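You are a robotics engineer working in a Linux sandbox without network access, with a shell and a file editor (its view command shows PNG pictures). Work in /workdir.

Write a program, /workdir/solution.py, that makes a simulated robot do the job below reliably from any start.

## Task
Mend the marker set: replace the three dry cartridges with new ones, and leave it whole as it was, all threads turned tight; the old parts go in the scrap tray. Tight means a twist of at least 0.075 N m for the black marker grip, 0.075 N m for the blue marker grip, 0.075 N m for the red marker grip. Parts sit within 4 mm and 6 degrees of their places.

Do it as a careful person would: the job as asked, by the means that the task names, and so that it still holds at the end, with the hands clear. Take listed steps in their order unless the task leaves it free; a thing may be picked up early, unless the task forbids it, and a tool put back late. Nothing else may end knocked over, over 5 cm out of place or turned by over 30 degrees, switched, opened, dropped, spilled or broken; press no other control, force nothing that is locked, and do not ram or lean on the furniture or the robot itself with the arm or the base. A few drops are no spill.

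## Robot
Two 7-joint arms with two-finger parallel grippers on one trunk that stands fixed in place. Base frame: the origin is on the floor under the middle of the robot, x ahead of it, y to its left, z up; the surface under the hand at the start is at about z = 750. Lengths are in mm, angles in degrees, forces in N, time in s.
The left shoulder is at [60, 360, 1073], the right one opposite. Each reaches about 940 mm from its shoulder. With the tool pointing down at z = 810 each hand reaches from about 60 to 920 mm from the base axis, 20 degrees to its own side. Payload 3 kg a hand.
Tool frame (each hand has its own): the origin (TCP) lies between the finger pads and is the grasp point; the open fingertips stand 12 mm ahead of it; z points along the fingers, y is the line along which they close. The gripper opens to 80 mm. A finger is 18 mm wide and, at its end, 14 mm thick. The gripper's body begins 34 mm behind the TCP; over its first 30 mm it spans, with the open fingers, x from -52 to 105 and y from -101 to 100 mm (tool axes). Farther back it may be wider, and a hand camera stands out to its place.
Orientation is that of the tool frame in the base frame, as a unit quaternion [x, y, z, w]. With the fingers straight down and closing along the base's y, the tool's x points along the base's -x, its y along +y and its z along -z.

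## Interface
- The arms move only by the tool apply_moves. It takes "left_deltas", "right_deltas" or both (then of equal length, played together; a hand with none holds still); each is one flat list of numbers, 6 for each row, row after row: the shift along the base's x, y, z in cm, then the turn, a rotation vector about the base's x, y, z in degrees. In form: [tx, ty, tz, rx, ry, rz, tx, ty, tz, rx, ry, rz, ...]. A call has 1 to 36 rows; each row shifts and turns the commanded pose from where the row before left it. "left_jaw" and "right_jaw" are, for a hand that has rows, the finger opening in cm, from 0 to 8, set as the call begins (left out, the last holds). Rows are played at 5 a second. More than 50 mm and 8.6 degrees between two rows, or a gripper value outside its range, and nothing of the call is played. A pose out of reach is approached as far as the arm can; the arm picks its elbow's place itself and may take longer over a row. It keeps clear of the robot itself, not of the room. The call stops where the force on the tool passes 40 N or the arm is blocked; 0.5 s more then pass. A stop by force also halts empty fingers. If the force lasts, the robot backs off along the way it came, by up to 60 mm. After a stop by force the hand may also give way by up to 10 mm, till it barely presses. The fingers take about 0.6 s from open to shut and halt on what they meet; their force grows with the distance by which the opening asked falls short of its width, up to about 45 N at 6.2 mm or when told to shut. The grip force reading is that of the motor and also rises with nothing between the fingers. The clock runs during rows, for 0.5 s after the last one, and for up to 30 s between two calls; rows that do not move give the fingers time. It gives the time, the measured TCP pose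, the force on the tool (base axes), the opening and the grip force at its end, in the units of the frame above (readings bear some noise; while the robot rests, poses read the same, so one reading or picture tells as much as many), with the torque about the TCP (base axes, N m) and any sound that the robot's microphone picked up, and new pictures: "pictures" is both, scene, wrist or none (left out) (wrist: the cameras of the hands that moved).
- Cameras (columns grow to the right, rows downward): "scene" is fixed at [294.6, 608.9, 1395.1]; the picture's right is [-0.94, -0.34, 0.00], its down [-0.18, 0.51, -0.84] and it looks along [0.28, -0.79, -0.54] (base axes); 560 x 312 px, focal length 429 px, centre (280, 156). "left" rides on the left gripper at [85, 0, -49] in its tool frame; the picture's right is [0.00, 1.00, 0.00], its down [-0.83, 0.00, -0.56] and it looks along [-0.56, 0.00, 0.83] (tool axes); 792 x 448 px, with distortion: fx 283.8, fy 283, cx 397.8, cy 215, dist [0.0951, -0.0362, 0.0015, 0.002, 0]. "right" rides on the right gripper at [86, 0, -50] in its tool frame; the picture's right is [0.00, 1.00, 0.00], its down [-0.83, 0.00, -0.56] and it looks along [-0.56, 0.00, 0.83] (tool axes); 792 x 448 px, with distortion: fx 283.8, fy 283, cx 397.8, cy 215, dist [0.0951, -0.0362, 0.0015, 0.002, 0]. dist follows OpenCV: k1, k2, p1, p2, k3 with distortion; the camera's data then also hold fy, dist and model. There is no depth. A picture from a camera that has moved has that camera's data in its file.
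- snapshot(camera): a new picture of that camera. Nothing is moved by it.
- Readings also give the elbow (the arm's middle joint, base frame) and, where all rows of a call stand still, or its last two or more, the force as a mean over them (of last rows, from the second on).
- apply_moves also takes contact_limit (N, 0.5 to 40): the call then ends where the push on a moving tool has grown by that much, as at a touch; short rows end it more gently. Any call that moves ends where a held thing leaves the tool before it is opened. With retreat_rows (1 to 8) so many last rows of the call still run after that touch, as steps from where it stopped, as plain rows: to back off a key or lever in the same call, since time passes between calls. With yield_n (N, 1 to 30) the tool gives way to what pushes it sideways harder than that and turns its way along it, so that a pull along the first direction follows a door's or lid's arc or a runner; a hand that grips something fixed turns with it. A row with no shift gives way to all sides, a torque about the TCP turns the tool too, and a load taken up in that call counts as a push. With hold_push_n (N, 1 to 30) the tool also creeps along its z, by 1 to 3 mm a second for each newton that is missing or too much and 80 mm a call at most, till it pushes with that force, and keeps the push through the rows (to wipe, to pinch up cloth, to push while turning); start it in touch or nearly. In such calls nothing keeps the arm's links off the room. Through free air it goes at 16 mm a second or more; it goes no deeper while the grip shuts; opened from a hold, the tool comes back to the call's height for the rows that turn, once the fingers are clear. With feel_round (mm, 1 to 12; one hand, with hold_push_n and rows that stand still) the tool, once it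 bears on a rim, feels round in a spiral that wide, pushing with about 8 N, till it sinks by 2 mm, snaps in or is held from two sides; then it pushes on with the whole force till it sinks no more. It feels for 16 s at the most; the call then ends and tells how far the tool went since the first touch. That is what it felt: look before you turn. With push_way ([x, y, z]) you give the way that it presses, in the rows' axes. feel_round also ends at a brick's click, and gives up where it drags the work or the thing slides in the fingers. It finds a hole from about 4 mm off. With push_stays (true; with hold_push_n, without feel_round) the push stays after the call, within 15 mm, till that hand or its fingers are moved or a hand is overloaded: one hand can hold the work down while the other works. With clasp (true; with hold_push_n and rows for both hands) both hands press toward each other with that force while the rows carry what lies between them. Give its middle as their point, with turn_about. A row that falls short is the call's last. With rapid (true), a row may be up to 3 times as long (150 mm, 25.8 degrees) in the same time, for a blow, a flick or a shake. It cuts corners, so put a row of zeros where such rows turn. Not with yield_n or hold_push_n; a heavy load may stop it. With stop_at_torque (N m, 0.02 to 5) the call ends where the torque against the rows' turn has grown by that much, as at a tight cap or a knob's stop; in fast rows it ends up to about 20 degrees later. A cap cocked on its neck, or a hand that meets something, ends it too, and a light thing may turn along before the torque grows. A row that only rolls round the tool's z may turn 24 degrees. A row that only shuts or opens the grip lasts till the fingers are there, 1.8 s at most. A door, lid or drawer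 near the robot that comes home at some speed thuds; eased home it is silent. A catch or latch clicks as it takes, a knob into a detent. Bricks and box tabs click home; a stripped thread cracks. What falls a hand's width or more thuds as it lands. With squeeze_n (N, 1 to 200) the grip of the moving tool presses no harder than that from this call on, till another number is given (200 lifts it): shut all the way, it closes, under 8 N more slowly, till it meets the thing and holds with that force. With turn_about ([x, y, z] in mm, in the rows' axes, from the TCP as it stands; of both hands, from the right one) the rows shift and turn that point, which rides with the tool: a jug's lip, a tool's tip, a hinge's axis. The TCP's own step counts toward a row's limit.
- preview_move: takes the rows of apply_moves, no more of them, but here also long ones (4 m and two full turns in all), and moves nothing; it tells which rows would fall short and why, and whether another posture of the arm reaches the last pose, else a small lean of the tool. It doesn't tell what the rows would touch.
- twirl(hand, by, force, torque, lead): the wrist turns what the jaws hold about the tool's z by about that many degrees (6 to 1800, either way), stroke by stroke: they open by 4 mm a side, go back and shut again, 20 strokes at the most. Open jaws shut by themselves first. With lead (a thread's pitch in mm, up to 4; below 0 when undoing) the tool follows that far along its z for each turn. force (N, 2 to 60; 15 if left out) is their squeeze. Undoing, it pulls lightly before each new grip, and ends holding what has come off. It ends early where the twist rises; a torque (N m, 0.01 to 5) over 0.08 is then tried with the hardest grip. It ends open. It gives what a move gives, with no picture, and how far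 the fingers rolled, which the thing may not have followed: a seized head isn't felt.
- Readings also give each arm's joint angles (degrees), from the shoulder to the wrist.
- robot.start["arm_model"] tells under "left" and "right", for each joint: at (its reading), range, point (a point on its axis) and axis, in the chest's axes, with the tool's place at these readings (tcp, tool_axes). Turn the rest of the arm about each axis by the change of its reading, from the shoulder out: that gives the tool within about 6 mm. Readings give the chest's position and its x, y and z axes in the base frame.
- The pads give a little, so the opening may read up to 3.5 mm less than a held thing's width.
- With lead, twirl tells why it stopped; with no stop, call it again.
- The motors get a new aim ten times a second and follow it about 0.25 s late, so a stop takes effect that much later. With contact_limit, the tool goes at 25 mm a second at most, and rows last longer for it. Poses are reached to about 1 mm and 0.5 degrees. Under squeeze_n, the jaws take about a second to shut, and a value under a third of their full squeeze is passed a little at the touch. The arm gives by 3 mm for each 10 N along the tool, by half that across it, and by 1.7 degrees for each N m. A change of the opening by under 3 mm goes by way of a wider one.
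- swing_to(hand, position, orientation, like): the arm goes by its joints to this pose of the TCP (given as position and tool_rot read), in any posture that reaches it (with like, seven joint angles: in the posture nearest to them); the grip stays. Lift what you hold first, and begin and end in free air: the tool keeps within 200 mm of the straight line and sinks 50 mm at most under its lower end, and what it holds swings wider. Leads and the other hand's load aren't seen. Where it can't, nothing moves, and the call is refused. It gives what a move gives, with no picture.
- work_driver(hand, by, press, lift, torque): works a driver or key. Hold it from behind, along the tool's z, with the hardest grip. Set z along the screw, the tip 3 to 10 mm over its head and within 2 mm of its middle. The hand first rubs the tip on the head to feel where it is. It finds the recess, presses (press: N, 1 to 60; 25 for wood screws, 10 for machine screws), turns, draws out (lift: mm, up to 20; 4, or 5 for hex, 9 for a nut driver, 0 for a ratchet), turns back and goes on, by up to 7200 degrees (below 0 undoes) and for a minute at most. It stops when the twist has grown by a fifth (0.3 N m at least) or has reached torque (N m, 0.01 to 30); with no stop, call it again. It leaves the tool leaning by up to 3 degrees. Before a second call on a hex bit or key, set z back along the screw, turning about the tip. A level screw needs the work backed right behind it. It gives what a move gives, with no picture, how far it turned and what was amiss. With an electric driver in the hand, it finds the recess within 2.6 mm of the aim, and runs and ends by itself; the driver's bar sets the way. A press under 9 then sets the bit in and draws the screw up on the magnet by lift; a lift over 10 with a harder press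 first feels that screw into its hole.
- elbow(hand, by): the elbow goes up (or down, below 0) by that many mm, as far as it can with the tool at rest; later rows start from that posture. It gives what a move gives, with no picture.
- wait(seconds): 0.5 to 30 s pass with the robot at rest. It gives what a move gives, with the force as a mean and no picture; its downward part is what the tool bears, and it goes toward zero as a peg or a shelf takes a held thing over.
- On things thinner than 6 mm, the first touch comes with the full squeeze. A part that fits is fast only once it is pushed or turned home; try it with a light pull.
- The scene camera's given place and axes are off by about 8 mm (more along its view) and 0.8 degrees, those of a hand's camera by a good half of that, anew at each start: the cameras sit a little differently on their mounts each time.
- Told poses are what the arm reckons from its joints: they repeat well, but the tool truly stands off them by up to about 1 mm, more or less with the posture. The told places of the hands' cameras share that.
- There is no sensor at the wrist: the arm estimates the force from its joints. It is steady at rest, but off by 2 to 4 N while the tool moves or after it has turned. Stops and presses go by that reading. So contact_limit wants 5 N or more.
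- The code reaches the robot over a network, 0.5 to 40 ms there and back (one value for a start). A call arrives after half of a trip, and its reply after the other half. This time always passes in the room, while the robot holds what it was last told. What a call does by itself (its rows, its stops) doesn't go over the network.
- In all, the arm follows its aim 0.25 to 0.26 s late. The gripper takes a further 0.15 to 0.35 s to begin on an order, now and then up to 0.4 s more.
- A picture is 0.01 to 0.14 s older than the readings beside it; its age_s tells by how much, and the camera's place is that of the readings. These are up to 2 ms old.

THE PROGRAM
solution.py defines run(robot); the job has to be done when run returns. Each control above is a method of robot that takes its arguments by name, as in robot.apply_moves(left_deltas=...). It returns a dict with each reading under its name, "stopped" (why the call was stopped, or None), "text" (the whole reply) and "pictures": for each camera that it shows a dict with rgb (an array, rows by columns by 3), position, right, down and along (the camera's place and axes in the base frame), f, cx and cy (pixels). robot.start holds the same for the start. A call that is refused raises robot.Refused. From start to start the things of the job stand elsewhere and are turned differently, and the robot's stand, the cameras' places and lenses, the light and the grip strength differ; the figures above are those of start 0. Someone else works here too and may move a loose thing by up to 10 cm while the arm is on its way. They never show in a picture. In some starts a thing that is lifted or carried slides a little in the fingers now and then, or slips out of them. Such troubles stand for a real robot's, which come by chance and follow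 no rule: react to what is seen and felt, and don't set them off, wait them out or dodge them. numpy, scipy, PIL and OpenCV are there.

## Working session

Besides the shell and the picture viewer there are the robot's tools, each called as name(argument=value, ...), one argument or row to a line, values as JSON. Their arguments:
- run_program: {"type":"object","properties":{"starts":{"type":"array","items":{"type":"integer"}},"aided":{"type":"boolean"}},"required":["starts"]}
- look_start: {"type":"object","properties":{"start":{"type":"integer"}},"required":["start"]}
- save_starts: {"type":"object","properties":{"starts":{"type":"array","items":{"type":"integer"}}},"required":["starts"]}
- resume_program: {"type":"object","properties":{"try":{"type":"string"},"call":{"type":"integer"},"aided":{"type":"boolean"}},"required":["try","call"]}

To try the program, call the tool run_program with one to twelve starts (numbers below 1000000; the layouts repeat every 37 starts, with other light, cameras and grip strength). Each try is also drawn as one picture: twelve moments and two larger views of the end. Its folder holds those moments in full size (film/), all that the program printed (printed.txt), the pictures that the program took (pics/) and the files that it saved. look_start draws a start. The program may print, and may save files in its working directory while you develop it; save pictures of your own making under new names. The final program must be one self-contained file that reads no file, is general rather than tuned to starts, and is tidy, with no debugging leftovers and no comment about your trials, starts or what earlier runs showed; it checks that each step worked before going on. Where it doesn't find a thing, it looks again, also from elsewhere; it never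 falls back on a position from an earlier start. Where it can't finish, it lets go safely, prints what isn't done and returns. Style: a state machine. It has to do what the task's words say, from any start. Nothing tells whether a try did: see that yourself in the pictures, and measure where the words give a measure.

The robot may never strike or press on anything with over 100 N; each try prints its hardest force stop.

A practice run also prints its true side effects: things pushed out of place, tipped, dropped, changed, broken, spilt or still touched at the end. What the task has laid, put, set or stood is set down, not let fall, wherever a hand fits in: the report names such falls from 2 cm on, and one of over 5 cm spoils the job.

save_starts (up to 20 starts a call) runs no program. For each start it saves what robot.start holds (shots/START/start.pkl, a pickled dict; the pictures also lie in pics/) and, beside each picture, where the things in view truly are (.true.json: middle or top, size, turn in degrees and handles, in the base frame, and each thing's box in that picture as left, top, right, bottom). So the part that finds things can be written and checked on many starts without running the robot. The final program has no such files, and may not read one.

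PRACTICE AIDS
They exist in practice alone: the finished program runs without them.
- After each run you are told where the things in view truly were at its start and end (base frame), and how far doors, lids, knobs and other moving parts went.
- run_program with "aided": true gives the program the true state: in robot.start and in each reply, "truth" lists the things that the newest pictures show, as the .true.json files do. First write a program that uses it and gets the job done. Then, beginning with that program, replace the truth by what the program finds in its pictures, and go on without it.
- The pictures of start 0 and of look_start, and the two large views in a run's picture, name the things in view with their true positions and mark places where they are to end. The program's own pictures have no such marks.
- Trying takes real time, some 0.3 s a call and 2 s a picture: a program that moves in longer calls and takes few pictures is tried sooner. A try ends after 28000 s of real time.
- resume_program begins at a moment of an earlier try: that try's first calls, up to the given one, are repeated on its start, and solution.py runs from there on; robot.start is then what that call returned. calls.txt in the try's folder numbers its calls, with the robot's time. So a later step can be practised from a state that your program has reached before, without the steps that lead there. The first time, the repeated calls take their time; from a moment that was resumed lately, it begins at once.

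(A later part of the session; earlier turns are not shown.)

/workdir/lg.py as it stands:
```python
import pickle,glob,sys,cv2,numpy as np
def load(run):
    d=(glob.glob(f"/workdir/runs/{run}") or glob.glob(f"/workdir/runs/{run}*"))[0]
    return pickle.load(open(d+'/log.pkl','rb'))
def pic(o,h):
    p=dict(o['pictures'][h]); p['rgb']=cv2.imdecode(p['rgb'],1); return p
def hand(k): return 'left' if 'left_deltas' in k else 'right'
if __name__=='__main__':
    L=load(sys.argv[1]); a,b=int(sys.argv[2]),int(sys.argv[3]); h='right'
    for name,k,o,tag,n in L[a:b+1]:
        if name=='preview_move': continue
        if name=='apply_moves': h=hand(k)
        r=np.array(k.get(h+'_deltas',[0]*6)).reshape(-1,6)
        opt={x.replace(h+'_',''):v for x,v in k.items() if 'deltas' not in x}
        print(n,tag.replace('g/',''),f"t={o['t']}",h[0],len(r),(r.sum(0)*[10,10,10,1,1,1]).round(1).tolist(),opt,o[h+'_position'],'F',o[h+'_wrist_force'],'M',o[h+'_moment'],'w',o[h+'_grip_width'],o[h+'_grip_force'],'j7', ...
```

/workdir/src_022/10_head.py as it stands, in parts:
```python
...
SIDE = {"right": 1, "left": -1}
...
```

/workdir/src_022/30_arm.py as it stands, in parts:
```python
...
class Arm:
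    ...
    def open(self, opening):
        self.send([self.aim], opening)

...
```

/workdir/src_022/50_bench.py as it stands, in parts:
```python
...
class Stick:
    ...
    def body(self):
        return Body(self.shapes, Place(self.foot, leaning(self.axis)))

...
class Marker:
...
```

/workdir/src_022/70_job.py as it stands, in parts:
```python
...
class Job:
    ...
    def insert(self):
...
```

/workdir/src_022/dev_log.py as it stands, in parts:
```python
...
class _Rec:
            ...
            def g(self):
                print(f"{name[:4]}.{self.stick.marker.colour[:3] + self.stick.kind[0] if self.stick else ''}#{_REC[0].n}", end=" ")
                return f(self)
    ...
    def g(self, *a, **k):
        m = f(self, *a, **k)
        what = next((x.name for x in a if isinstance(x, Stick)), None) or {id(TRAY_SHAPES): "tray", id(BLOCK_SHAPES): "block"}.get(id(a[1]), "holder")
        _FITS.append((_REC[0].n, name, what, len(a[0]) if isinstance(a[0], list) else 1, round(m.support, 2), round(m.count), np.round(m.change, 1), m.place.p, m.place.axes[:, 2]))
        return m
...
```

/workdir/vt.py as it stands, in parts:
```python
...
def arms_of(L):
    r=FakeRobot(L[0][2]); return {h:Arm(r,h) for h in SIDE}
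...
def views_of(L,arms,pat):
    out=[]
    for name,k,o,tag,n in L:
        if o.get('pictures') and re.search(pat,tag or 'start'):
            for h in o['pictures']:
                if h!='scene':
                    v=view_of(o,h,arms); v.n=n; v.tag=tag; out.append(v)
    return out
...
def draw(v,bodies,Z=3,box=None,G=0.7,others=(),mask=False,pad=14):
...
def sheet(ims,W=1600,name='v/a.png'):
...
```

```bash
cd /workdir && cat runs/022_start96/printed.txt | cut -c1-1500; echo; cat runs/022_start99/printed.txt | cut -c1-1500; python3 lg.py 022_start96 312 350 | cut -c1-260
```

```text
SURV.#0 UNSC.blag#41 PARK.blag#65 <SHIFT holder [18.  1.] 10> park: the holder is not where it was
RECO.blag#71 PARK.blag#81 UNSC.blug#95 PARK.blug#121 UNSC.redg#135 PARK.redg#166 FETC.blad#180 SCRA.blad#189 <SHIFT tray [-79. -61.] 14> scrap: the tray is not where it was
RECO.blad#192 SCRA.blad#202 FETC.blud#213 SCRA.blud#221 FETC.redd#232 SCRA.redd#240 FETC.blan#251 <SHIFT block [ 97. -25.] 6> fetch: the new black cartridge is not where it should be
RECO.blan#255 FETC.blan#266 INSE.blan#274 FETC.blun#283 INSE.blun#295 FETC.redn#304 INSE.redn#312 FETC.blag#321 <SHIFT grip [-2. 13.] 0> fetch: the black grip cannot be gripped
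RECO.blag#344 FETC.blag#354 FIT.blag#361 TIGH.blag#370 FETC.blug#402 FIT.blug#409 TIGH.blug#418 FETC.redg#449 FIT.redg#459 <SHIFT holder [-16.   7.] -8> fit: the holder is not where it was
RECO.redg#462 FIT.redg#472 TIGH.redg#481 INSP.#512 red marker: mended
blue marker: mended
black marker: mended
calls 524 robot time 861.8 real 1486 cpu 73

SURV.#0 UNSC.blag#40 PARK.blag#64 UNSC.blug#78 <SHIFT holder [-96. -29.] -13> unscrew: the blue grip is not where it should be
RECO.blug#89 UNSC.blug#99 PARK.blug#122 UNSC.redg#136 PARK.redg#159 FETC.blad#173 SCRA.blad#181 FETC.blud#194 <SHIFT holder [ -8. -15.] 0> fetch: the dry blue cartridge is not where it should be
RECO.blud#198 FETC.blud#209 SCRA.blud#217 <SHIFT tray [11. 77.] 15> scrap: the tray is not where it was
RECO.blud#220 SCRA.blud#230   #241 blue.dry:scrap/put_down/find/look MOVED scrap tray [850.0, -163.0, 754.0] -74.0 -> [855.0, -168.0, 754.0] -74.0
FETC.redd#241 SCRA.redd#249 FETC.blan#260 INSE.blan#271 <SHIFT holder [ 9. -1.] 15> insert: the holder is not where it was
RECO.blan#274 PPPPPINSE.blan#298 FETC.blun#307 INSE.blun#315 FETC.redn#324 <SHIFT block [ 72. -34.] -13> fetch: the new red cartridge is not where it should be
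RECO.redn#328 FETC.redn#340 INSE.redn#348 FETC.blag#357 FIT.blag#365 TIGH.blag#374 FETC.blug#402 FIT.blug#414 TIGH.blug#423 FETC.redg#452 <SHIFT grip [  9. -83.] 0> fetch: the red grip is not where it should be
RECO.redg#455 FETC.redg#465 FIT.redg#474 TIGH.redg#483 INSP.#511 red marker: mended
blue marker: mended
black marker: mended
calls 522 robot time 846.6 real 1430 cpu 73
312 red.new:fetch/move t=486.0 l 3 [0.0, 0.0, 45.0, 0.0, 0.0, 0.0] {} [690.8, 48.2, 884.8] F [-1.1, -0.7, -2.0] M [0.06, -0.21, 0.11] w 11.4 20.4 j7 37.7 
314 red.new:insert/carry/_new_approach/approach/try_travel/move t=488.7 l 9 [-171.0, -141.3, 70.1, 0.0, 0.0, -10.0] {} [519.2, -94.0, 954.6] F [0.0, -1.2, -0.6] M [-0.11, -0.09, 0.07] w 11.4 21.2 j7 50.0 
315 red.new:insert/look t=489.5 l 1 [0.6, 0.4, -0.0, 0.2, -0.1, 0.1] {'pictures': 'wrist'} [520.5, -92.7, 954.7] F [0.5, -1.2, -0.6] M [-0.14, -0.08, 0.05] w 11.4 20.9 j7 50.3 
316 red.new:insert/move t=490.8 l 3 [57.5, -19.6, -32.6, -0.1, 0.5, 0.0] {} [577.7, -113.4, 922.1] F [-0.8, -0.4, -1.1] M [-0.12, -0.13, 0.12] w 11.4 21.7 j7 46.3 
317 red.new:insert/feel t=492.7 l 7 [0.0, 0.0, -20.0, 0.0, 0.0, 0.0] {'contact_limit': 5} [578.2, -113.0, 901.8] F [1.2, -0.3, -0.5] M [0.01, 0.36, -0.1] w 11.4 20.9 j7 46.1 
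318 red.new:insert/feel t=495.5 l 6 [0.0, 0.0, -56.0, 0.0, 0.0, 0.0] {'contact_limit': 5} [577.8, -113.3, 846.0] F [0.4, 0.4, 0.4] M [-0.02, -0.14, 0.01] w 11.4 20.7 j7 45.6 
319 red.new:insert/let_go t=496.9 l 1 [0.0, 0.0, 0.0, 0.0, 0.0, 0.0] {'jaw': 2.0} [577.8, -113.3, 845.9] F [0.3, 0.2, 0.2] M [0.01, -0.14, 0.0] w 20.4 0.0 j7 45.6 
320 red.new:insert/move t=497.8 l 2 [0.0, 0.0, 43.0, 0.0, 0.0, 0.0] {} [577.7, -113.0, 888.7] F [0.4, -1.4, -0.8] M [0.12, -0.13, 0.12] w 20.4 0.1 j7 46.2 
321 red.new:insert/find/look t=498.5 l 1 [0.0, 0.0, 0.0, 0.0, 0.0, 0.0] {'pictures': 'wrist'} [577.9, -113.0, 889.1] F [0.4, -1.7, -0.5] M [0.14, -0.14, 0.08] w 20.4 0.1 j7 46.1 
323 black.grip:fetch/take/_new_approach/approach/use/travel/try_travel/move t=503.2 l 18 [42.1, 622.9, 120.9, 0.0, -0.3, -9.9] {} [619.3, 509.5, 1010.6] F [-0.7, -1.1, 1.2] M [0.12, -0.2, 0.02] w 20.4 0.1 j7 -20.2 
324 black.grip:fetch/take/_new_approach/approach/try_travel t=504.0 l 1 [0, 0, 0, 0, 0, 0] {'hand': 'right', 'by': 400} [619.3, 509.7, 1010.7] F [-0.6, -1.2, 1.2] M [0.11, -0.15, 0.02] w 20.4 0.1 j7 -20.2 
326 black.grip:fetch/take/_new_approach/approach/try_travel/move t=508.2 r 18 [-106.1, 573.7, -127.2, -0.2, 0.1, 89.9] {} [512.3, 65.5, 883.0] F [4.7, 2.7, -1.2] M [-1.0, -0.09, -0.14] w 20.4 0.2 j7 -46.0 
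327 black.grip:fetch/take t=509.5 r 1 [0.6, -1.2, 0.1, 0.1, 0.2, 0.1] {'jaw': np.float64(3.3)} [512.9, 63.8, 883.6] F [5.5, 2.3, -1.3] M [-1.22, 0.0, -0.14] w 33.3 0.0 j7 -46.2 
328 black.grip:fetch/take/find/look t=510.2 r 1 [0.0, 0.0, 0.0, 0.0, 0.0, 0.0] {'pictures': 'wrist'} [512.9, 63.8, 883.5] F [5.3, 2.2, -1.0] M [-1.23, -0.01, -0.13] w 33.3 0.1 j7 -46.2 
329 black.grip:fetch/take/move t=511.2 r 2 [4.6, 2.8, -46.4, 0.0, 0.2, 0.2] {} [517.6, 66.7, 837.6] F [4.6, 4.4, -1.0] M [-1.18, -0.2, -0.01] w 33.3 0.1 j7 -48.0 
330 black.grip:fetch/take/feel t=513.7 r 5 [0.0, 0.0, -50.0, 0.0, 0.0, 0.0] {'contact_limit': 5} [517.6, 66.3, 787.3] F [0.3, -1.5, 0.1] M [0.16, 0.02, -0.17] w 33.3 0.1 j7 -47.9 
331 black.grip:fetch/take t=515.4 r 2 [0.0, 0.0, 0.0, 0.0, 0.0, 0.0] {'squeeze_n': 22.0, 'jaw': 0.0} [517.5, 66.4, 787.2] F [0.2, -1.0, 0.7] M [0.13, -0.05, -0.09] w 0.0 20.1 j7 -47.9 
332 black.grip:fetch/take t=516.5 r 1 [0.0, 0.0, 0.0, 0.0, 0.0, 0.0] {'jaw': np.float64(3.3)} [517.5, 66.4, 787.2] F [0.2, -0.8, 1.0] M [0.19, -0.01, -0.12] w 33.0 0.0 j7 -47.9 
333 black.grip:fetch/take/move t=517.7 r 3 [-4.4, -2.8, 96.1, 0.0, 0.0, 0.0] {} [513.0, 63.4, 883.5] F [1.6, -1.7, 0.7] M [0.19, 0.13, -0.09] w 33.0 0.1 j7 -47.3 
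335 black.grip:fetch/take/_new_approach/approach/try_travel/move t=519.1 r 4 [4.4, 2.8, 0.0, 0.0, 0.0, -10.0] {} [517.6, 66.5, 883.1] F [0.1, -0.2, 0.6] M [-0.02, 0.06, -0.1] w 33.0 0.1 j7 -38.3 
336 black.grip:fetch/take/find/look t=519.8 r 1 [-0.0, 0.1, -0.0, -0.0, -0.2, -0.4] {'pictures': 'wrist'} [517.6, 66.6, 883.2] F [0.4, -1.2, 0.7] M [-0.01, -0.04, -0.17] w 33.0 0.0 j7 -37.9 
338 black.grip:fetch/take/_new_approach/approach/try_travel/move t=521.3 r 4 [4.8, -5.1, -0.1, -0.1, -0.3, 10.0] {} [522.2, 61.4, 883.6] F [-0.1, -1.4, 2.0] M [0.22, -0.03, 0.04] w 33.0 0.0 j7 -47.3 
339 black.grip:fetch/take/find/look t=522.0 r 1 [0.2, 0.1, -0.4, 0.0, 0.1, -0.0] {'pictures': 'wrist'} [522.3, 61.5, 882.4] F [0.5, -0.9, 2.5] M [0.0, 0.14, 0.05] w 33.0 0.0 j7 -47.3 
340 black.grip:fetch/take/move t=523.0 r 2 [-3.9, 1.9, -45.7, 0.0, 0.1, 0.1] {} [518.6, 63.6, 837.7] F [-0.6, -3.1, 1.6] M [0.26, 0.04, -0.1] w 33.0 0.0 j7 -47.6 
341 black.grip:fetch/take/feel t=525.5 r 5 [0.0, 0.0, -50.0, 0.0, 0.0, 0.0] {'contact_limit': 5} [518.5, 63.5, 786.7] F [0.9, 2.2, 0.6] M [-0.26, 0.01, 0.05] w 33.0 0.1 j7 -47.5 
342 black.grip:fetch/take t=527.4 r 2 [0.0, 0.0, 0.0, 0.0, 0.0, 0.0] {'squeeze_n': 22.0, 'jaw': 0.0} [518.5, 63.5, 786.6] F [0.0, 1.4, 0.2] M [-0.15, -0.12, 0.09] w 0.0 0.1 j7 -47.5 
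343 black.grip:fetch/take t=528.8 r 1 [0.0, 0.0, 0.0, 0.0, 0.0, 0.0] {'jaw': np.float64(3.3)} [518.5, 63.5, 786.6] F [-0.1, 2.0, -0.1] M [-0.2, -0.16, 0.08] w 33.0 0.1 j7 -47.5 
344 black.grip:fetch/take/move t=529.9 r 3 [4.0, -1.9, 96.2, 0.0, 0.0, 0.0] {} [523.1, 61.8, 882.8] F [0.7, 1.3, -0.6] M [-0.09, 0.04, 0.13] w 33.0 0.0 j7 -47.5 
345 black.grip:recover/rise/move t=531.2 r 4 [0.0, 0.0, 55.0, 0.0, 0.0, 0.0] {} [522.4, 61.5, 938.4] F [0.8, 0.5, -0.5] M [-0.09, 0.09, 0.02] w 33.0 0.0 j7 -47.4 
347 black.grip:recover/look_from/try_travel/move t=535.0 r 16 [15.4, -46.1, 60.0, 0.0, 0.0, -105.0] {} [538.2, 15.1, 998.3] F [-2.9, -1.4, -1.3] M [1.01, 0.27, 0.2] w 33.0 0.1 j7 49.8 
348 black.grip:recover/look_from/look t=535.7 r 1 [-0.2, 0.3, -0.1, -0.1, -0.1, -0.0] {'pictures': 'wrist'} [538.2, 15.1, 998.3] F [-3.0, -1.1, -1.3] M [0.92, 0.12, 0.19] w 33.0 0.0 j7 49.7 
350 black.grip:recover/look_from/try_travel/move t=537.6 r 6 [-0.4, -159.7, -0.1, -0.1, -0.1, -0.0] {} [538.0, -144.1, 998.2] F [-1.5, -0.5, -0.6] M [0.87, 0.37, 0.03] w 33.0 0.1 j7 39.4 
```

```bash
cd /workdir && cat sh.py t_fit.py | head -60; python3 - <<'EOF'
import pickle,numpy as np
np.set_printoptions(precision=1,suppress=True)
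for f in pickle.load(open('runs/022_start96/fits.pkl','rb')):
    if 315<=f[0]<=345 and f[1]=='fit_stick': print(f)
EOF
```

```text
"""python3 sh.py RUN pattern [RUN pattern ...]  -> v/a.png; pattern = regex on 'n tag' or comma list of call numbers"""
import sys,os,re
from lg import *
crop=os.environ.get('CROP'); Z=float(os.environ.get('Z',1)); NC=int(os.environ.get('NC',2)); G=float(os.environ.get('G',1))
T=[]
for run,pat in zip(sys.argv[1::2],sys.argv[2::2]):
    for name,k,o,tag,n in load(run):
        if not o.get('pictures'): continue
        if (str(n) in pat.split(',')) if pat[0].isdigit() else re.search(pat,tag):
            for h in o['pictures']:
                if h=='scene' and not os.environ.get('SCENE'): continue
                im=pic(o,h)['rgb'][:,:,::-1]
                im=cv2.rotate(im,cv2.ROTATE_180) if h!='scene' else cv2.resize(im,(792,448))
                if crop:
                    x0,y0,x1,y1=map(int,crop.split(',')); im=im[y0:y1,x0:x1]
                im=cv2.resize(im,None,fx=Z,fy=Z,interpolation=cv2.INTER_CUBIC if Z>1 else cv2.INTER_AREA)
                if G!=1: im=(255*(im/255.)**G).astype(np.uint8)
                cv2.putText(im,f'{run[-7:]} {n} {h[0]} {tag[:22]}',(3,14),0,.45,(0,255,255),1); T.append(im)
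print(len(T))
while len(T)%NC: T.append(T[0]*0)
cv2.imwrite('v/a.png',np.vstack([np.hstack(T[i:i+NC]) for i in range(0,len(T),NC)]))
import glob,os,sys,pickle,numpy as np
from lg import *
rows=[]
for d in sorted(glob.glob('runs/019_*')+glob.glob('runs/020_*')+glob.glob('runs/021_*')):
    L=load(os.path.basename(d)); out=[]
    for i,(name,k,o,tag,n) in enumerate(L):
        if tag.endswith('fit/feel') and not L[i-1][3].endswith('fit/feel'):
            h=hand(k); r=np.array(k[h+'_deltas']).reshape(-1,6); z0=L[i-1][2][h+'_position'][2]
            j=i
            while L[j+1][3].endswith('fit/feel'): j+=1
            last=L[j]; rr=np.array(last[1][h+'_deltas']).reshape(-1,6)
            out.append(f"{h[0]}{j-i+1} {last[2][h+'_position'][2]:.1f}({last[2][h+'_position'][2]-(z0-34.4):+.1f}){'' if last[2]['stopped'] else 'N'}")
    print(os.path.basename(d)[-11:],' '.join(out),flush=True)
(321, 'fit_stick', 'new red cartridge', 1, 0.9, 60, array([ 0.1, -0.4, -0.1]), array([ 577.9, -113. ,  757.4]), array([0., 0., 1.]))
(328, 'fit_stick', 'black grip', 1, 0.48, 94, array([4.4, 2.8, 0. ]), array([517.6,  66.6, 748.5]), array([ 0., -0.,  1.]))
(336, 'fit_stick', 'black grip', 1, 0.44, 96, array([ 4.9, -5.1, -0.1]), array([522.4,  61.5, 748.4]), array([ 0., -0.,  1.]))
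(339, 'fit_stick', 'black grip', 1, 0.51, 96, array([-4. ,  1.9, -0. ]), array([518.4,  63.4, 748.4]), array([ 0., -0.,  1.]))
```

```bash
cd /workdir && cat > t_96.py <<'EOF'
from vt import *
L=load('022_start96'); arms=arms_of(L); S=pickle.load(open('runs/022_start96/search.pkl','rb'))
for h in SIDE: arms[h].camera_error=S[0][3][h]
V=[v for v in views_of(L,arms,'fetch/take/find') if v.n in (328,336,339)]
m=Marker('black'); g=m.grip
print([t for t in V[0].truth if 'black marker' in t['name']])
ims=[]
for v,p in zip(V,([517.6,66.6,748.5],[522.4,61.5,748.4],[518.4,63.4,748.4])):
    g.foot=np.array(p); ims.append(draw(v,[g.body()],Z=3,pad=50))
sheet(ims)
EOF
python3 t_96.py; python3 - <<'EOF'
import pickle,glob,numpy as np
for col in ('black','red','blue'):
    out=[]
    for d in sorted(glob.glob('/workdir/runs/02[012]_*')+glob.glob('/workdir/runs/019_*')):
        import sys; sys.path.insert(0,'/workdir')
        F=pickle.load(open(d+'/fits.pkl','rb'))
        cnt={}
        for f in F: cnt[f[0]]=cnt.get(f[0],0)+1
        out+=[f[4] for f in F if f[1]=='fit_stick' and f[2]==col+' grip' and f[3]==1 and cnt[f[0]]==1]
    print(col,len(out),np.sort(out)[:25],np.median(out))
EOF
```

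```text
[{'name': 'black marker barrel', 'centre': [579.0, 3.0, 792.0], 'size': [20.0, 24.0, 74.0], 'yaw': -90.0, 'tilt': 0, 'foot_top_z': [755.0, 829.0]}, {'name': 'black marker grip', 'centre': [515.0, 49.0, 780.0], 'size': [22.0, 22.0, 61.0], 'yaw': -103.0, 'tilt': 0, 'foot_top_z': [750.0, 811.0]}, {'name': 'black marker cap', 'centre': [515.0, 49.0, 803.0], 'size': [18.0, 18.0, 34.0], 'yaw': -103.0, 'tilt': 0, 'foot_top_z': [786.0, 820.0]}]
black 84 [0.11 0.18 0.3  0.44 0.48 0.51 0.81 0.83 0.83 0.83 0.83 0.83 0.83 0.83
 0.83 0.83 0.83 0.83 0.83 0.83 0.84 0.84 0.84 0.84 0.84] 0.84
red 82 [0.   0.02 0.05 0.15 0.86 0.87 0.89 0.89 0.9  0.9  0.9  0.91 0.91 0.92
 0.92 0.92 0.92 0.92 0.92 0.92 0.92 0.92 0.92 0.92 0.92] 0.93
blue 85 [0.03 0.06 0.09 0.11 0.12 0.2  0.21 0.78 0.82 0.83 0.83 0.83 0.83 0.83
 0.84 0.84 0.84 0.84 0.85 0.85 0.86 0.86 0.86 0.86 0.86] 0.89
```

View /workdir/v/a.png

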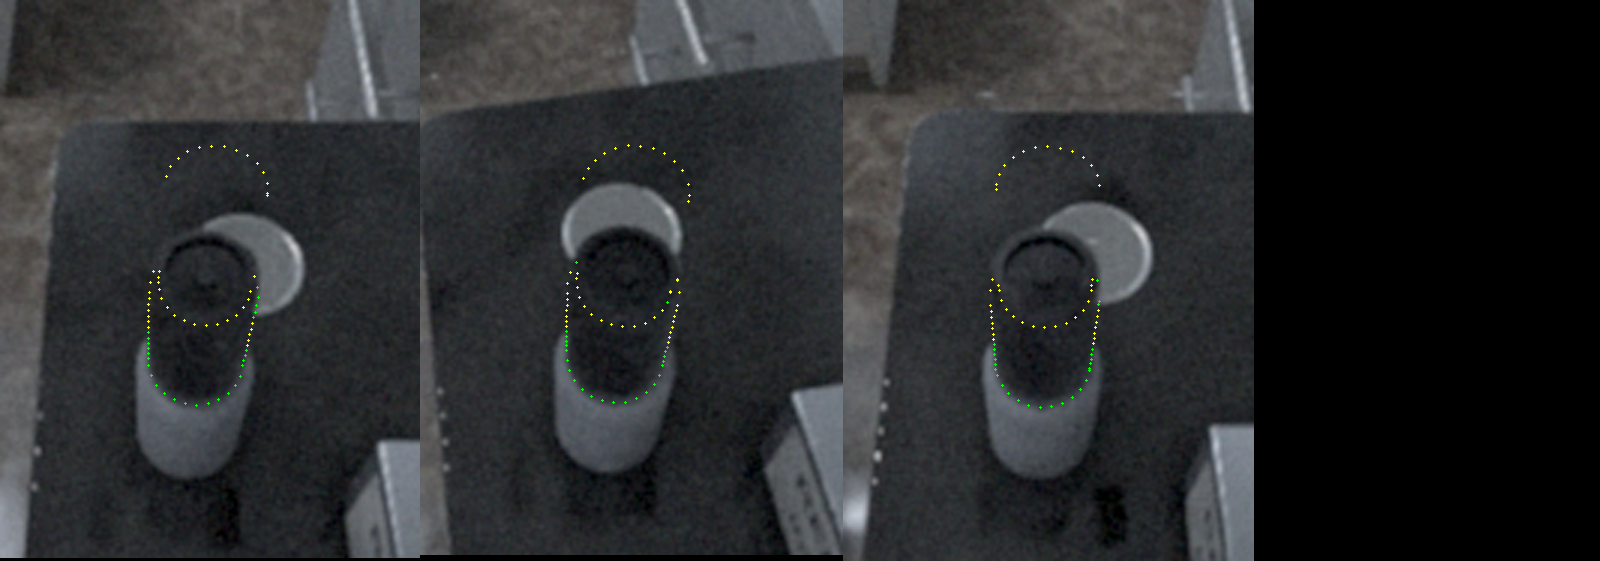

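```bash
cd /workdir && python3 - <<'EOF'
import pickle,glob,numpy as np,os,collections
from lg import *
np.set_printoptions(precision=2,suppress=True,linewidth=220)
out=collections.defaultdict(list)
for d in sorted(glob.glob('/workdir/runs/020_*')+glob.glob('/workdir/runs/019_*')+glob.glob('/workdir/runs/02[12]_*')):
    F=pickle.load(open(d+'/fits.pkl','rb')); L=load(os.path.basename(d)); tag={n:t for _,_,_,t,n in L}
    cnt=collections.Counter((f[0],f[2]) for f in F if f[1]=='fit_stick')
    for f in F:
        if f[1]=='fit_stick' and cnt[f[0],f[2]]==1 and f[8][2]>.95:
            kind=f[2].split()[-1] if 'grip' in f[2] else f[2].split()[0]
            where='table' if f[7][2]<752 else 'block' if f[7][2]<756.5 and kind=='new' and 'insert' not in tag[f[0]] else 'barrel'
            out[kind,where,f[3],'black' in f[2]].append(f[4])
for k,v in sorted(out.items()): print(k,len(v),np.sort(v)[:14],np.median(v))
EOF
python3 lg.py 022_start99 228 242 | cut -c1-260; python3 - <<'EOF'
import sys; sys.path.insert(0,'/workdir')
from lg import *
L=load('022_start99')
for name,k,o,tag,n in L:
    if 180<n<262 and o.get('pictures') and 'scrap' in tag:
        print(n,tag,[(t['name'][:9],t['centre'],t['yaw'],t['tilt']) for t in o['truth'] if 'scrap' in t['name'] or 'dry' in t['name']])
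EOF
```

```text
('dry', 'barrel', 1, False) 8 [0.   0.   0.02 0.03 0.05 0.07 0.19 0.22] 0.04
('dry', 'barrel', 1, True) 2 [0.12 0.23] 0.175
('grip', 'barrel', 1, False) 79 [0.03 0.77 0.79 0.79 0.79 0.8  0.8  0.81 0.81 0.82 0.83 0.83 0.83 0.83] 0.89
('grip', 'barrel', 1, True) 41 [0.6  0.64 0.67 0.69 0.7  0.71 0.74 0.75 0.75 0.75 0.76 0.77 0.77 0.77] 0.81
('grip', 'barrel', 2, False) 1 [0.73] 0.73
('grip', 'barrel', 2, True) 1 [0.77] 0.77
('grip', 'barrel', 3, False) 319 [0.05 0.06 0.09 0.13 0.6  0.6  0.67 0.69 0.69 0.69 0.7  0.7  0.7  0.72] 0.85
('grip', 'barrel', 3, True) 161 [0.05 0.07 0.08 0.14 0.19 0.19 0.26 0.62 0.64 0.64 0.68 0.69 0.69 0.69] 0.81
('grip', 'barrel', 6, False) 4 [0.72 0.76 0.82 0.82] 0.79
('grip', 'table', 1, False) 166 [0.   0.02 0.05 0.06 0.09 0.11 0.12 0.15 0.2  0.21 0.78 0.82 0.83 0.83] 0.92
('grip', 'table', 1, True) 81 [0.11 0.18 0.3  0.44 0.48 0.51 0.81 0.83 0.83 0.83 0.83 0.83 0.83 0.83] 0.84
('grip', 'table', 2, False) 4 [0.83 0.87 0.88 0.93] 0.875
('grip', 'table', 2, True) 2 [0.68 0.82] 0.75
('grip', 'table', 3, False) 140 [0.65 0.65 0.66 0.68 0.68 0.69 0.69 0.71 0.71 0.71 0.72 0.73 0.73 0.73] 0.91
('grip', 'table', 3, True) 61 [0.63 0.68 0.71 0.75 0.76 0.76 0.76 0.77 0.77 0.79 0.79 0.8  0.8  0.8 ] 0.84
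('grip', 'table', 6, False) 16 [0.65 0.68 0.69 0.71 0.71 0.72 0.72 0.73 0.73 0.73 0.75 0.76 0.77 0.8 ] 0.73
('grip', 'table', 6, True) 1 [0.87] 0.87
('grip', 'table', 7, False) 2 [0.86 0.9 ] 0.88
('grip', 'table', 7, True) 1 [0.84] 0.84
('new', 'barrel', 1, False) 78 [0.66 0.72 0.76 0.77 0.79 0.81 0.81 0.81 0.82 0.82 0.82 0.82 0.83 0.84] 0.88
('new', 'barrel', 1, True) 39 [0.16 0.32 0.65 0.81 0.83 0.84 0.85 0.85 0.87 0.87 0.87 0.88 0.88 0.88] 0.89
('new', 'barrel', 2, False) 1 [0.8] 0.8
('new', 'barrel', 3, False) 70 [0.46 0.54 0.56 0.58 0.59 0.59 0.6  0.63 0.64 0.64 0.68 0.68 0.68 0.7 ] 0.835
('new', 'barrel', 3, True) 28 [0.7  0.8  0.81 0.83 0.84 0.84 0.88 0.88 0.91 0.91 0.91 0.91 0.91 0.91] 0.915
('new', 'barrel', 6, False) 17 [0.54 0.55 0.58 0.58 0.58 0.58 0.6  0.63 0.64 0.64 0.64 0.64 0.68 0.68] 0.64
('new', 'block', 1, False) 80 [0.65 0.66 0.66 0.72 0.73 0.73 0.73 0.74 0.74 0.75 0.76 0.78 0.79 0.79] 0.86
('new', 'block', 1, True) 39 [0.57 0.58 0.61 0.63 0.63 0.64 0.64 0.65 0.66 0.69 0.7  0.73 0.78 0.78] 0.81
('new', 'block', 2, False) 4 [0.58 0.84 0.87 0.91] 0.855
('new', 'block', 2, True) 2 [0.7 0.9] 0.8
('new', 'block', 3, False) 125 [0.64 0.67 0.7  0.7  0.72 0.73 0.73 0.73 0.74 0.74 0.74 0.75 0.75 0.75] 0.83
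('new', 'block', 3, True) 47 [0.59 0.61 0.63 0.65 0.65 0.66 0.67 0.7  0.71 0.71 0.71 0.72 0.73 0.74] 0.8
('new', 'block', 6, False) 2 [0.79 0.82] 0.8049999999999999
('new', 'block', 7, False) 2 [0.79 0.8 ] 0.795
('new', 'table', 3, False) 1 [0.85] 0.85
229 blue.dry:recover/look_from/try_travel/move t=370.4 r 14 [60.3, 19.8, -20.4, -0.1, 0.1, 84.8] {} [748.3, -76.4, 980.0] F [-1.5, 0.1, -1.0] M [0.31, -0.56, -0.08] w 11.1 20.5 j7 -37.5 
230 blue.dry:recover/look_from/look t=371.1 r 1 [-0.0, -0.1, 0.2, 0.1, 0.1, 0.1] {'pictures': 'wrist'} [748.3, -76.5, 979.9] F [-1.2, 0.2, -0.7] M [0.32, -0.55, -0.1] w 11.1 21.6 j7 -37.5 
232 blue.dry:scrap/carry/_new_approach/approach/try_travel/move t=375.9 r 12 [69.7, -68.1, -63.9, -18.3, -4.1, 65.6] {} [817.2, -144.8, 915.7] F [1.8, 0.2, -0.6] M [0.06, -0.39, -0.3] w 11.1 21.0 j7 -95.3 
233 blue.dry:scrap/look t=376.6 r 1 [0.6, 0.1, 0.3, 0.2, -0.2, 0.1] {'pictures': 'wrist'} [818.6, -144.3, 916.5] F [1.7, 1.0, -0.2] M [-0.01, -0.37, -0.37] w 11.1 21.0 j7 -95.4 
235 blue.dry:scrap/travel/try_travel/move t=378.2 r 4 [-0.1, 0.5, -0.3, -0.3, -0.0, 0.3] {} [818.3, -143.6, 915.8] F [1.6, 1.0, -0.3] M [0.05, -0.44, -0.27] w 11.1 21.4 j7 -95.0 
236 blue.dry:scrap/put_down/move t=379.1 r 2 [0.0, -0.2, -59.8, 0.2, 0.1, 0.2] {} [818.0, -143.9, 856.8] F [1.0, 0.0, 0.7] M [0.17, -0.37, -0.17] w 11.1 21.1 j7 -93.1 
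237 blue.dry:scrap/put_down/feel t=381.3 r 5 [0.0, 0.0, -44.0, 0.0, 0.0, 0.0] {'contact_limit': 5} [818.4, -143.5, 812.3] F [-0.8, -0.5, 2.2] M [0.12, -0.1, 0.09] w 11.1 21.5 j7 -91.9 
238 blue.dry:scrap/put_down/feel t=383.7 r 6 [0.0, 0.0, -21.0, 0.0, 0.0, 0.0] {'contact_limit': 5} [818.2, -143.7, 792.0] F [0.0, 1.8, 0.0] M [-0.28, -0.24, -0.01] w 11.2 18.7 j7 -91.6 
239 blue.dry:scrap/put_down/let_go t=385.0 r 1 [0.0, 0.0, 0.0, 0.0, 0.0, 0.0] {'jaw': 2.0} [818.0, -143.8, 791.0] F [-1.1, 0.4, -1.8] M [-0.07, -0.19, -0.09] w 20.2 0.1 j7 -91.6 
240 blue.dry:scrap/put_down/move t=386.1 r 3 [0.0, 0.0, 115.0, 0.0, 0.0, 0.0] {} [817.7, -143.6, 905.8] F [1.5, 0.0, -2.4] M [-0.05, 0.08, -0.19] w 20.2 0.0 j7 -94.9 
241 blue.dry:scrap/put_down/find/look t=386.8 r 1 [0.0, 0.0, 0.0, 0.0, 0.0, 0.0] {'pictures': 'wrist'} [817.9, -143.3, 906.1] F [1.0, -0.1, -2.2] M [-0.03, 0.02, -0.21] w 20.2 0.1 j7 -94.8 Traceback (most recent call last):
  File "<stdin>", line 6, in <module>
KeyError: 'centre'
```

```bash
cd /workdir && python3 - <<'EOF'
import sys; sys.path.insert(0,'/workdir')
from lg import *
L=load('022_start99')
for name,k,o,tag,n in L:
    if 180<n<262 and o.get('pictures') and 'scrap' in tag:
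        print(n,tag,[(t['name'][:9],t.get('centre') or t.get('top'),t.get('yaw'),t.get('tilt')) for t in o['truth'] if 'scrap' in t['name'] or 'dry' in t['name']])
EOF
Z=1 NC=2 python3 sh.py 022_start99 194,233,241,260
```

```text
184 black.dry:scrap/look [('dry cartr', [861.0, -165.0, 893.0], 17.0, 76), ('scrap tra', [850.0, -163.0, 754.0], -74.0, None), ('scrap tra', [850.0, -163.0, 761.0], -74.0, 0)]
194 black.dry:scrap/put_down/find/look [('dry cartr', [857.0, -166.0, 760.0], -133.0, 90), ('scrap tra', [850.0, -163.0, 754.0], -74.0, None), ('scrap tra', [850.0, -163.0, 761.0], -74.0, 0)]
220 blue.dry:scrap/look [('dry cartr', [857.0, -166.0, 760.0], -133.0, 90), ('dry cartr', [857.0, -94.0, 899.0], 5.0, 68), ('dry cartr', [729.0, -63.0, 806.0], -86.0, 0), ('scrap tra', [850.0, -163.0, 754.0], -74.0, None)]
233 blue.dry:scrap/look [('dry cartr', [857.0, -166.0, 760.0], -133.0, 90), ('dry cartr', [843.0, -168.0, 894.0], -18.0, 59), ('dry cartr', [729.0, -63.0, 806.0], -86.0, 0), ('scrap tra', [850.0, -163.0, 754.0], -74.0, None)]
241 blue.dry:scrap/put_down/find/look [('dry cartr', [866.0, -166.0, 760.0], 47.0, 90), ('dry cartr', [844.0, -168.0, 760.0], 47.0, 90), ('dry cartr', [729.0, -63.0, 806.0], -86.0, 0), ('scrap tra', [855.0, -168.0, 754.0], -74.0, None)]
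252 red.dry:scrap/look [('dry cartr', [866.0, -166.0, 760.0], 47.0, 90), ('dry cartr', [850.0, -174.0, 900.0], 5.0, 68), ('scrap tra', [855.0, -168.0, 754.0], -74.0, None), ('scrap tra', [855.0, -168.0, 761.0], -74.0, 0)]
260 red.dry:scrap/put_down/find/look [('dry cartr', [866.0, -166.0, 760.0], 47.0, 90), ('dry cartr', [845.0, -169.0, 760.0], 46.0, 90), ('dry cartr', [850.0, -175.0, 771.0], 46.0, 90), ('scrap tra', [855.0, -168.0, 754.0], -74.0, None)]
4
```

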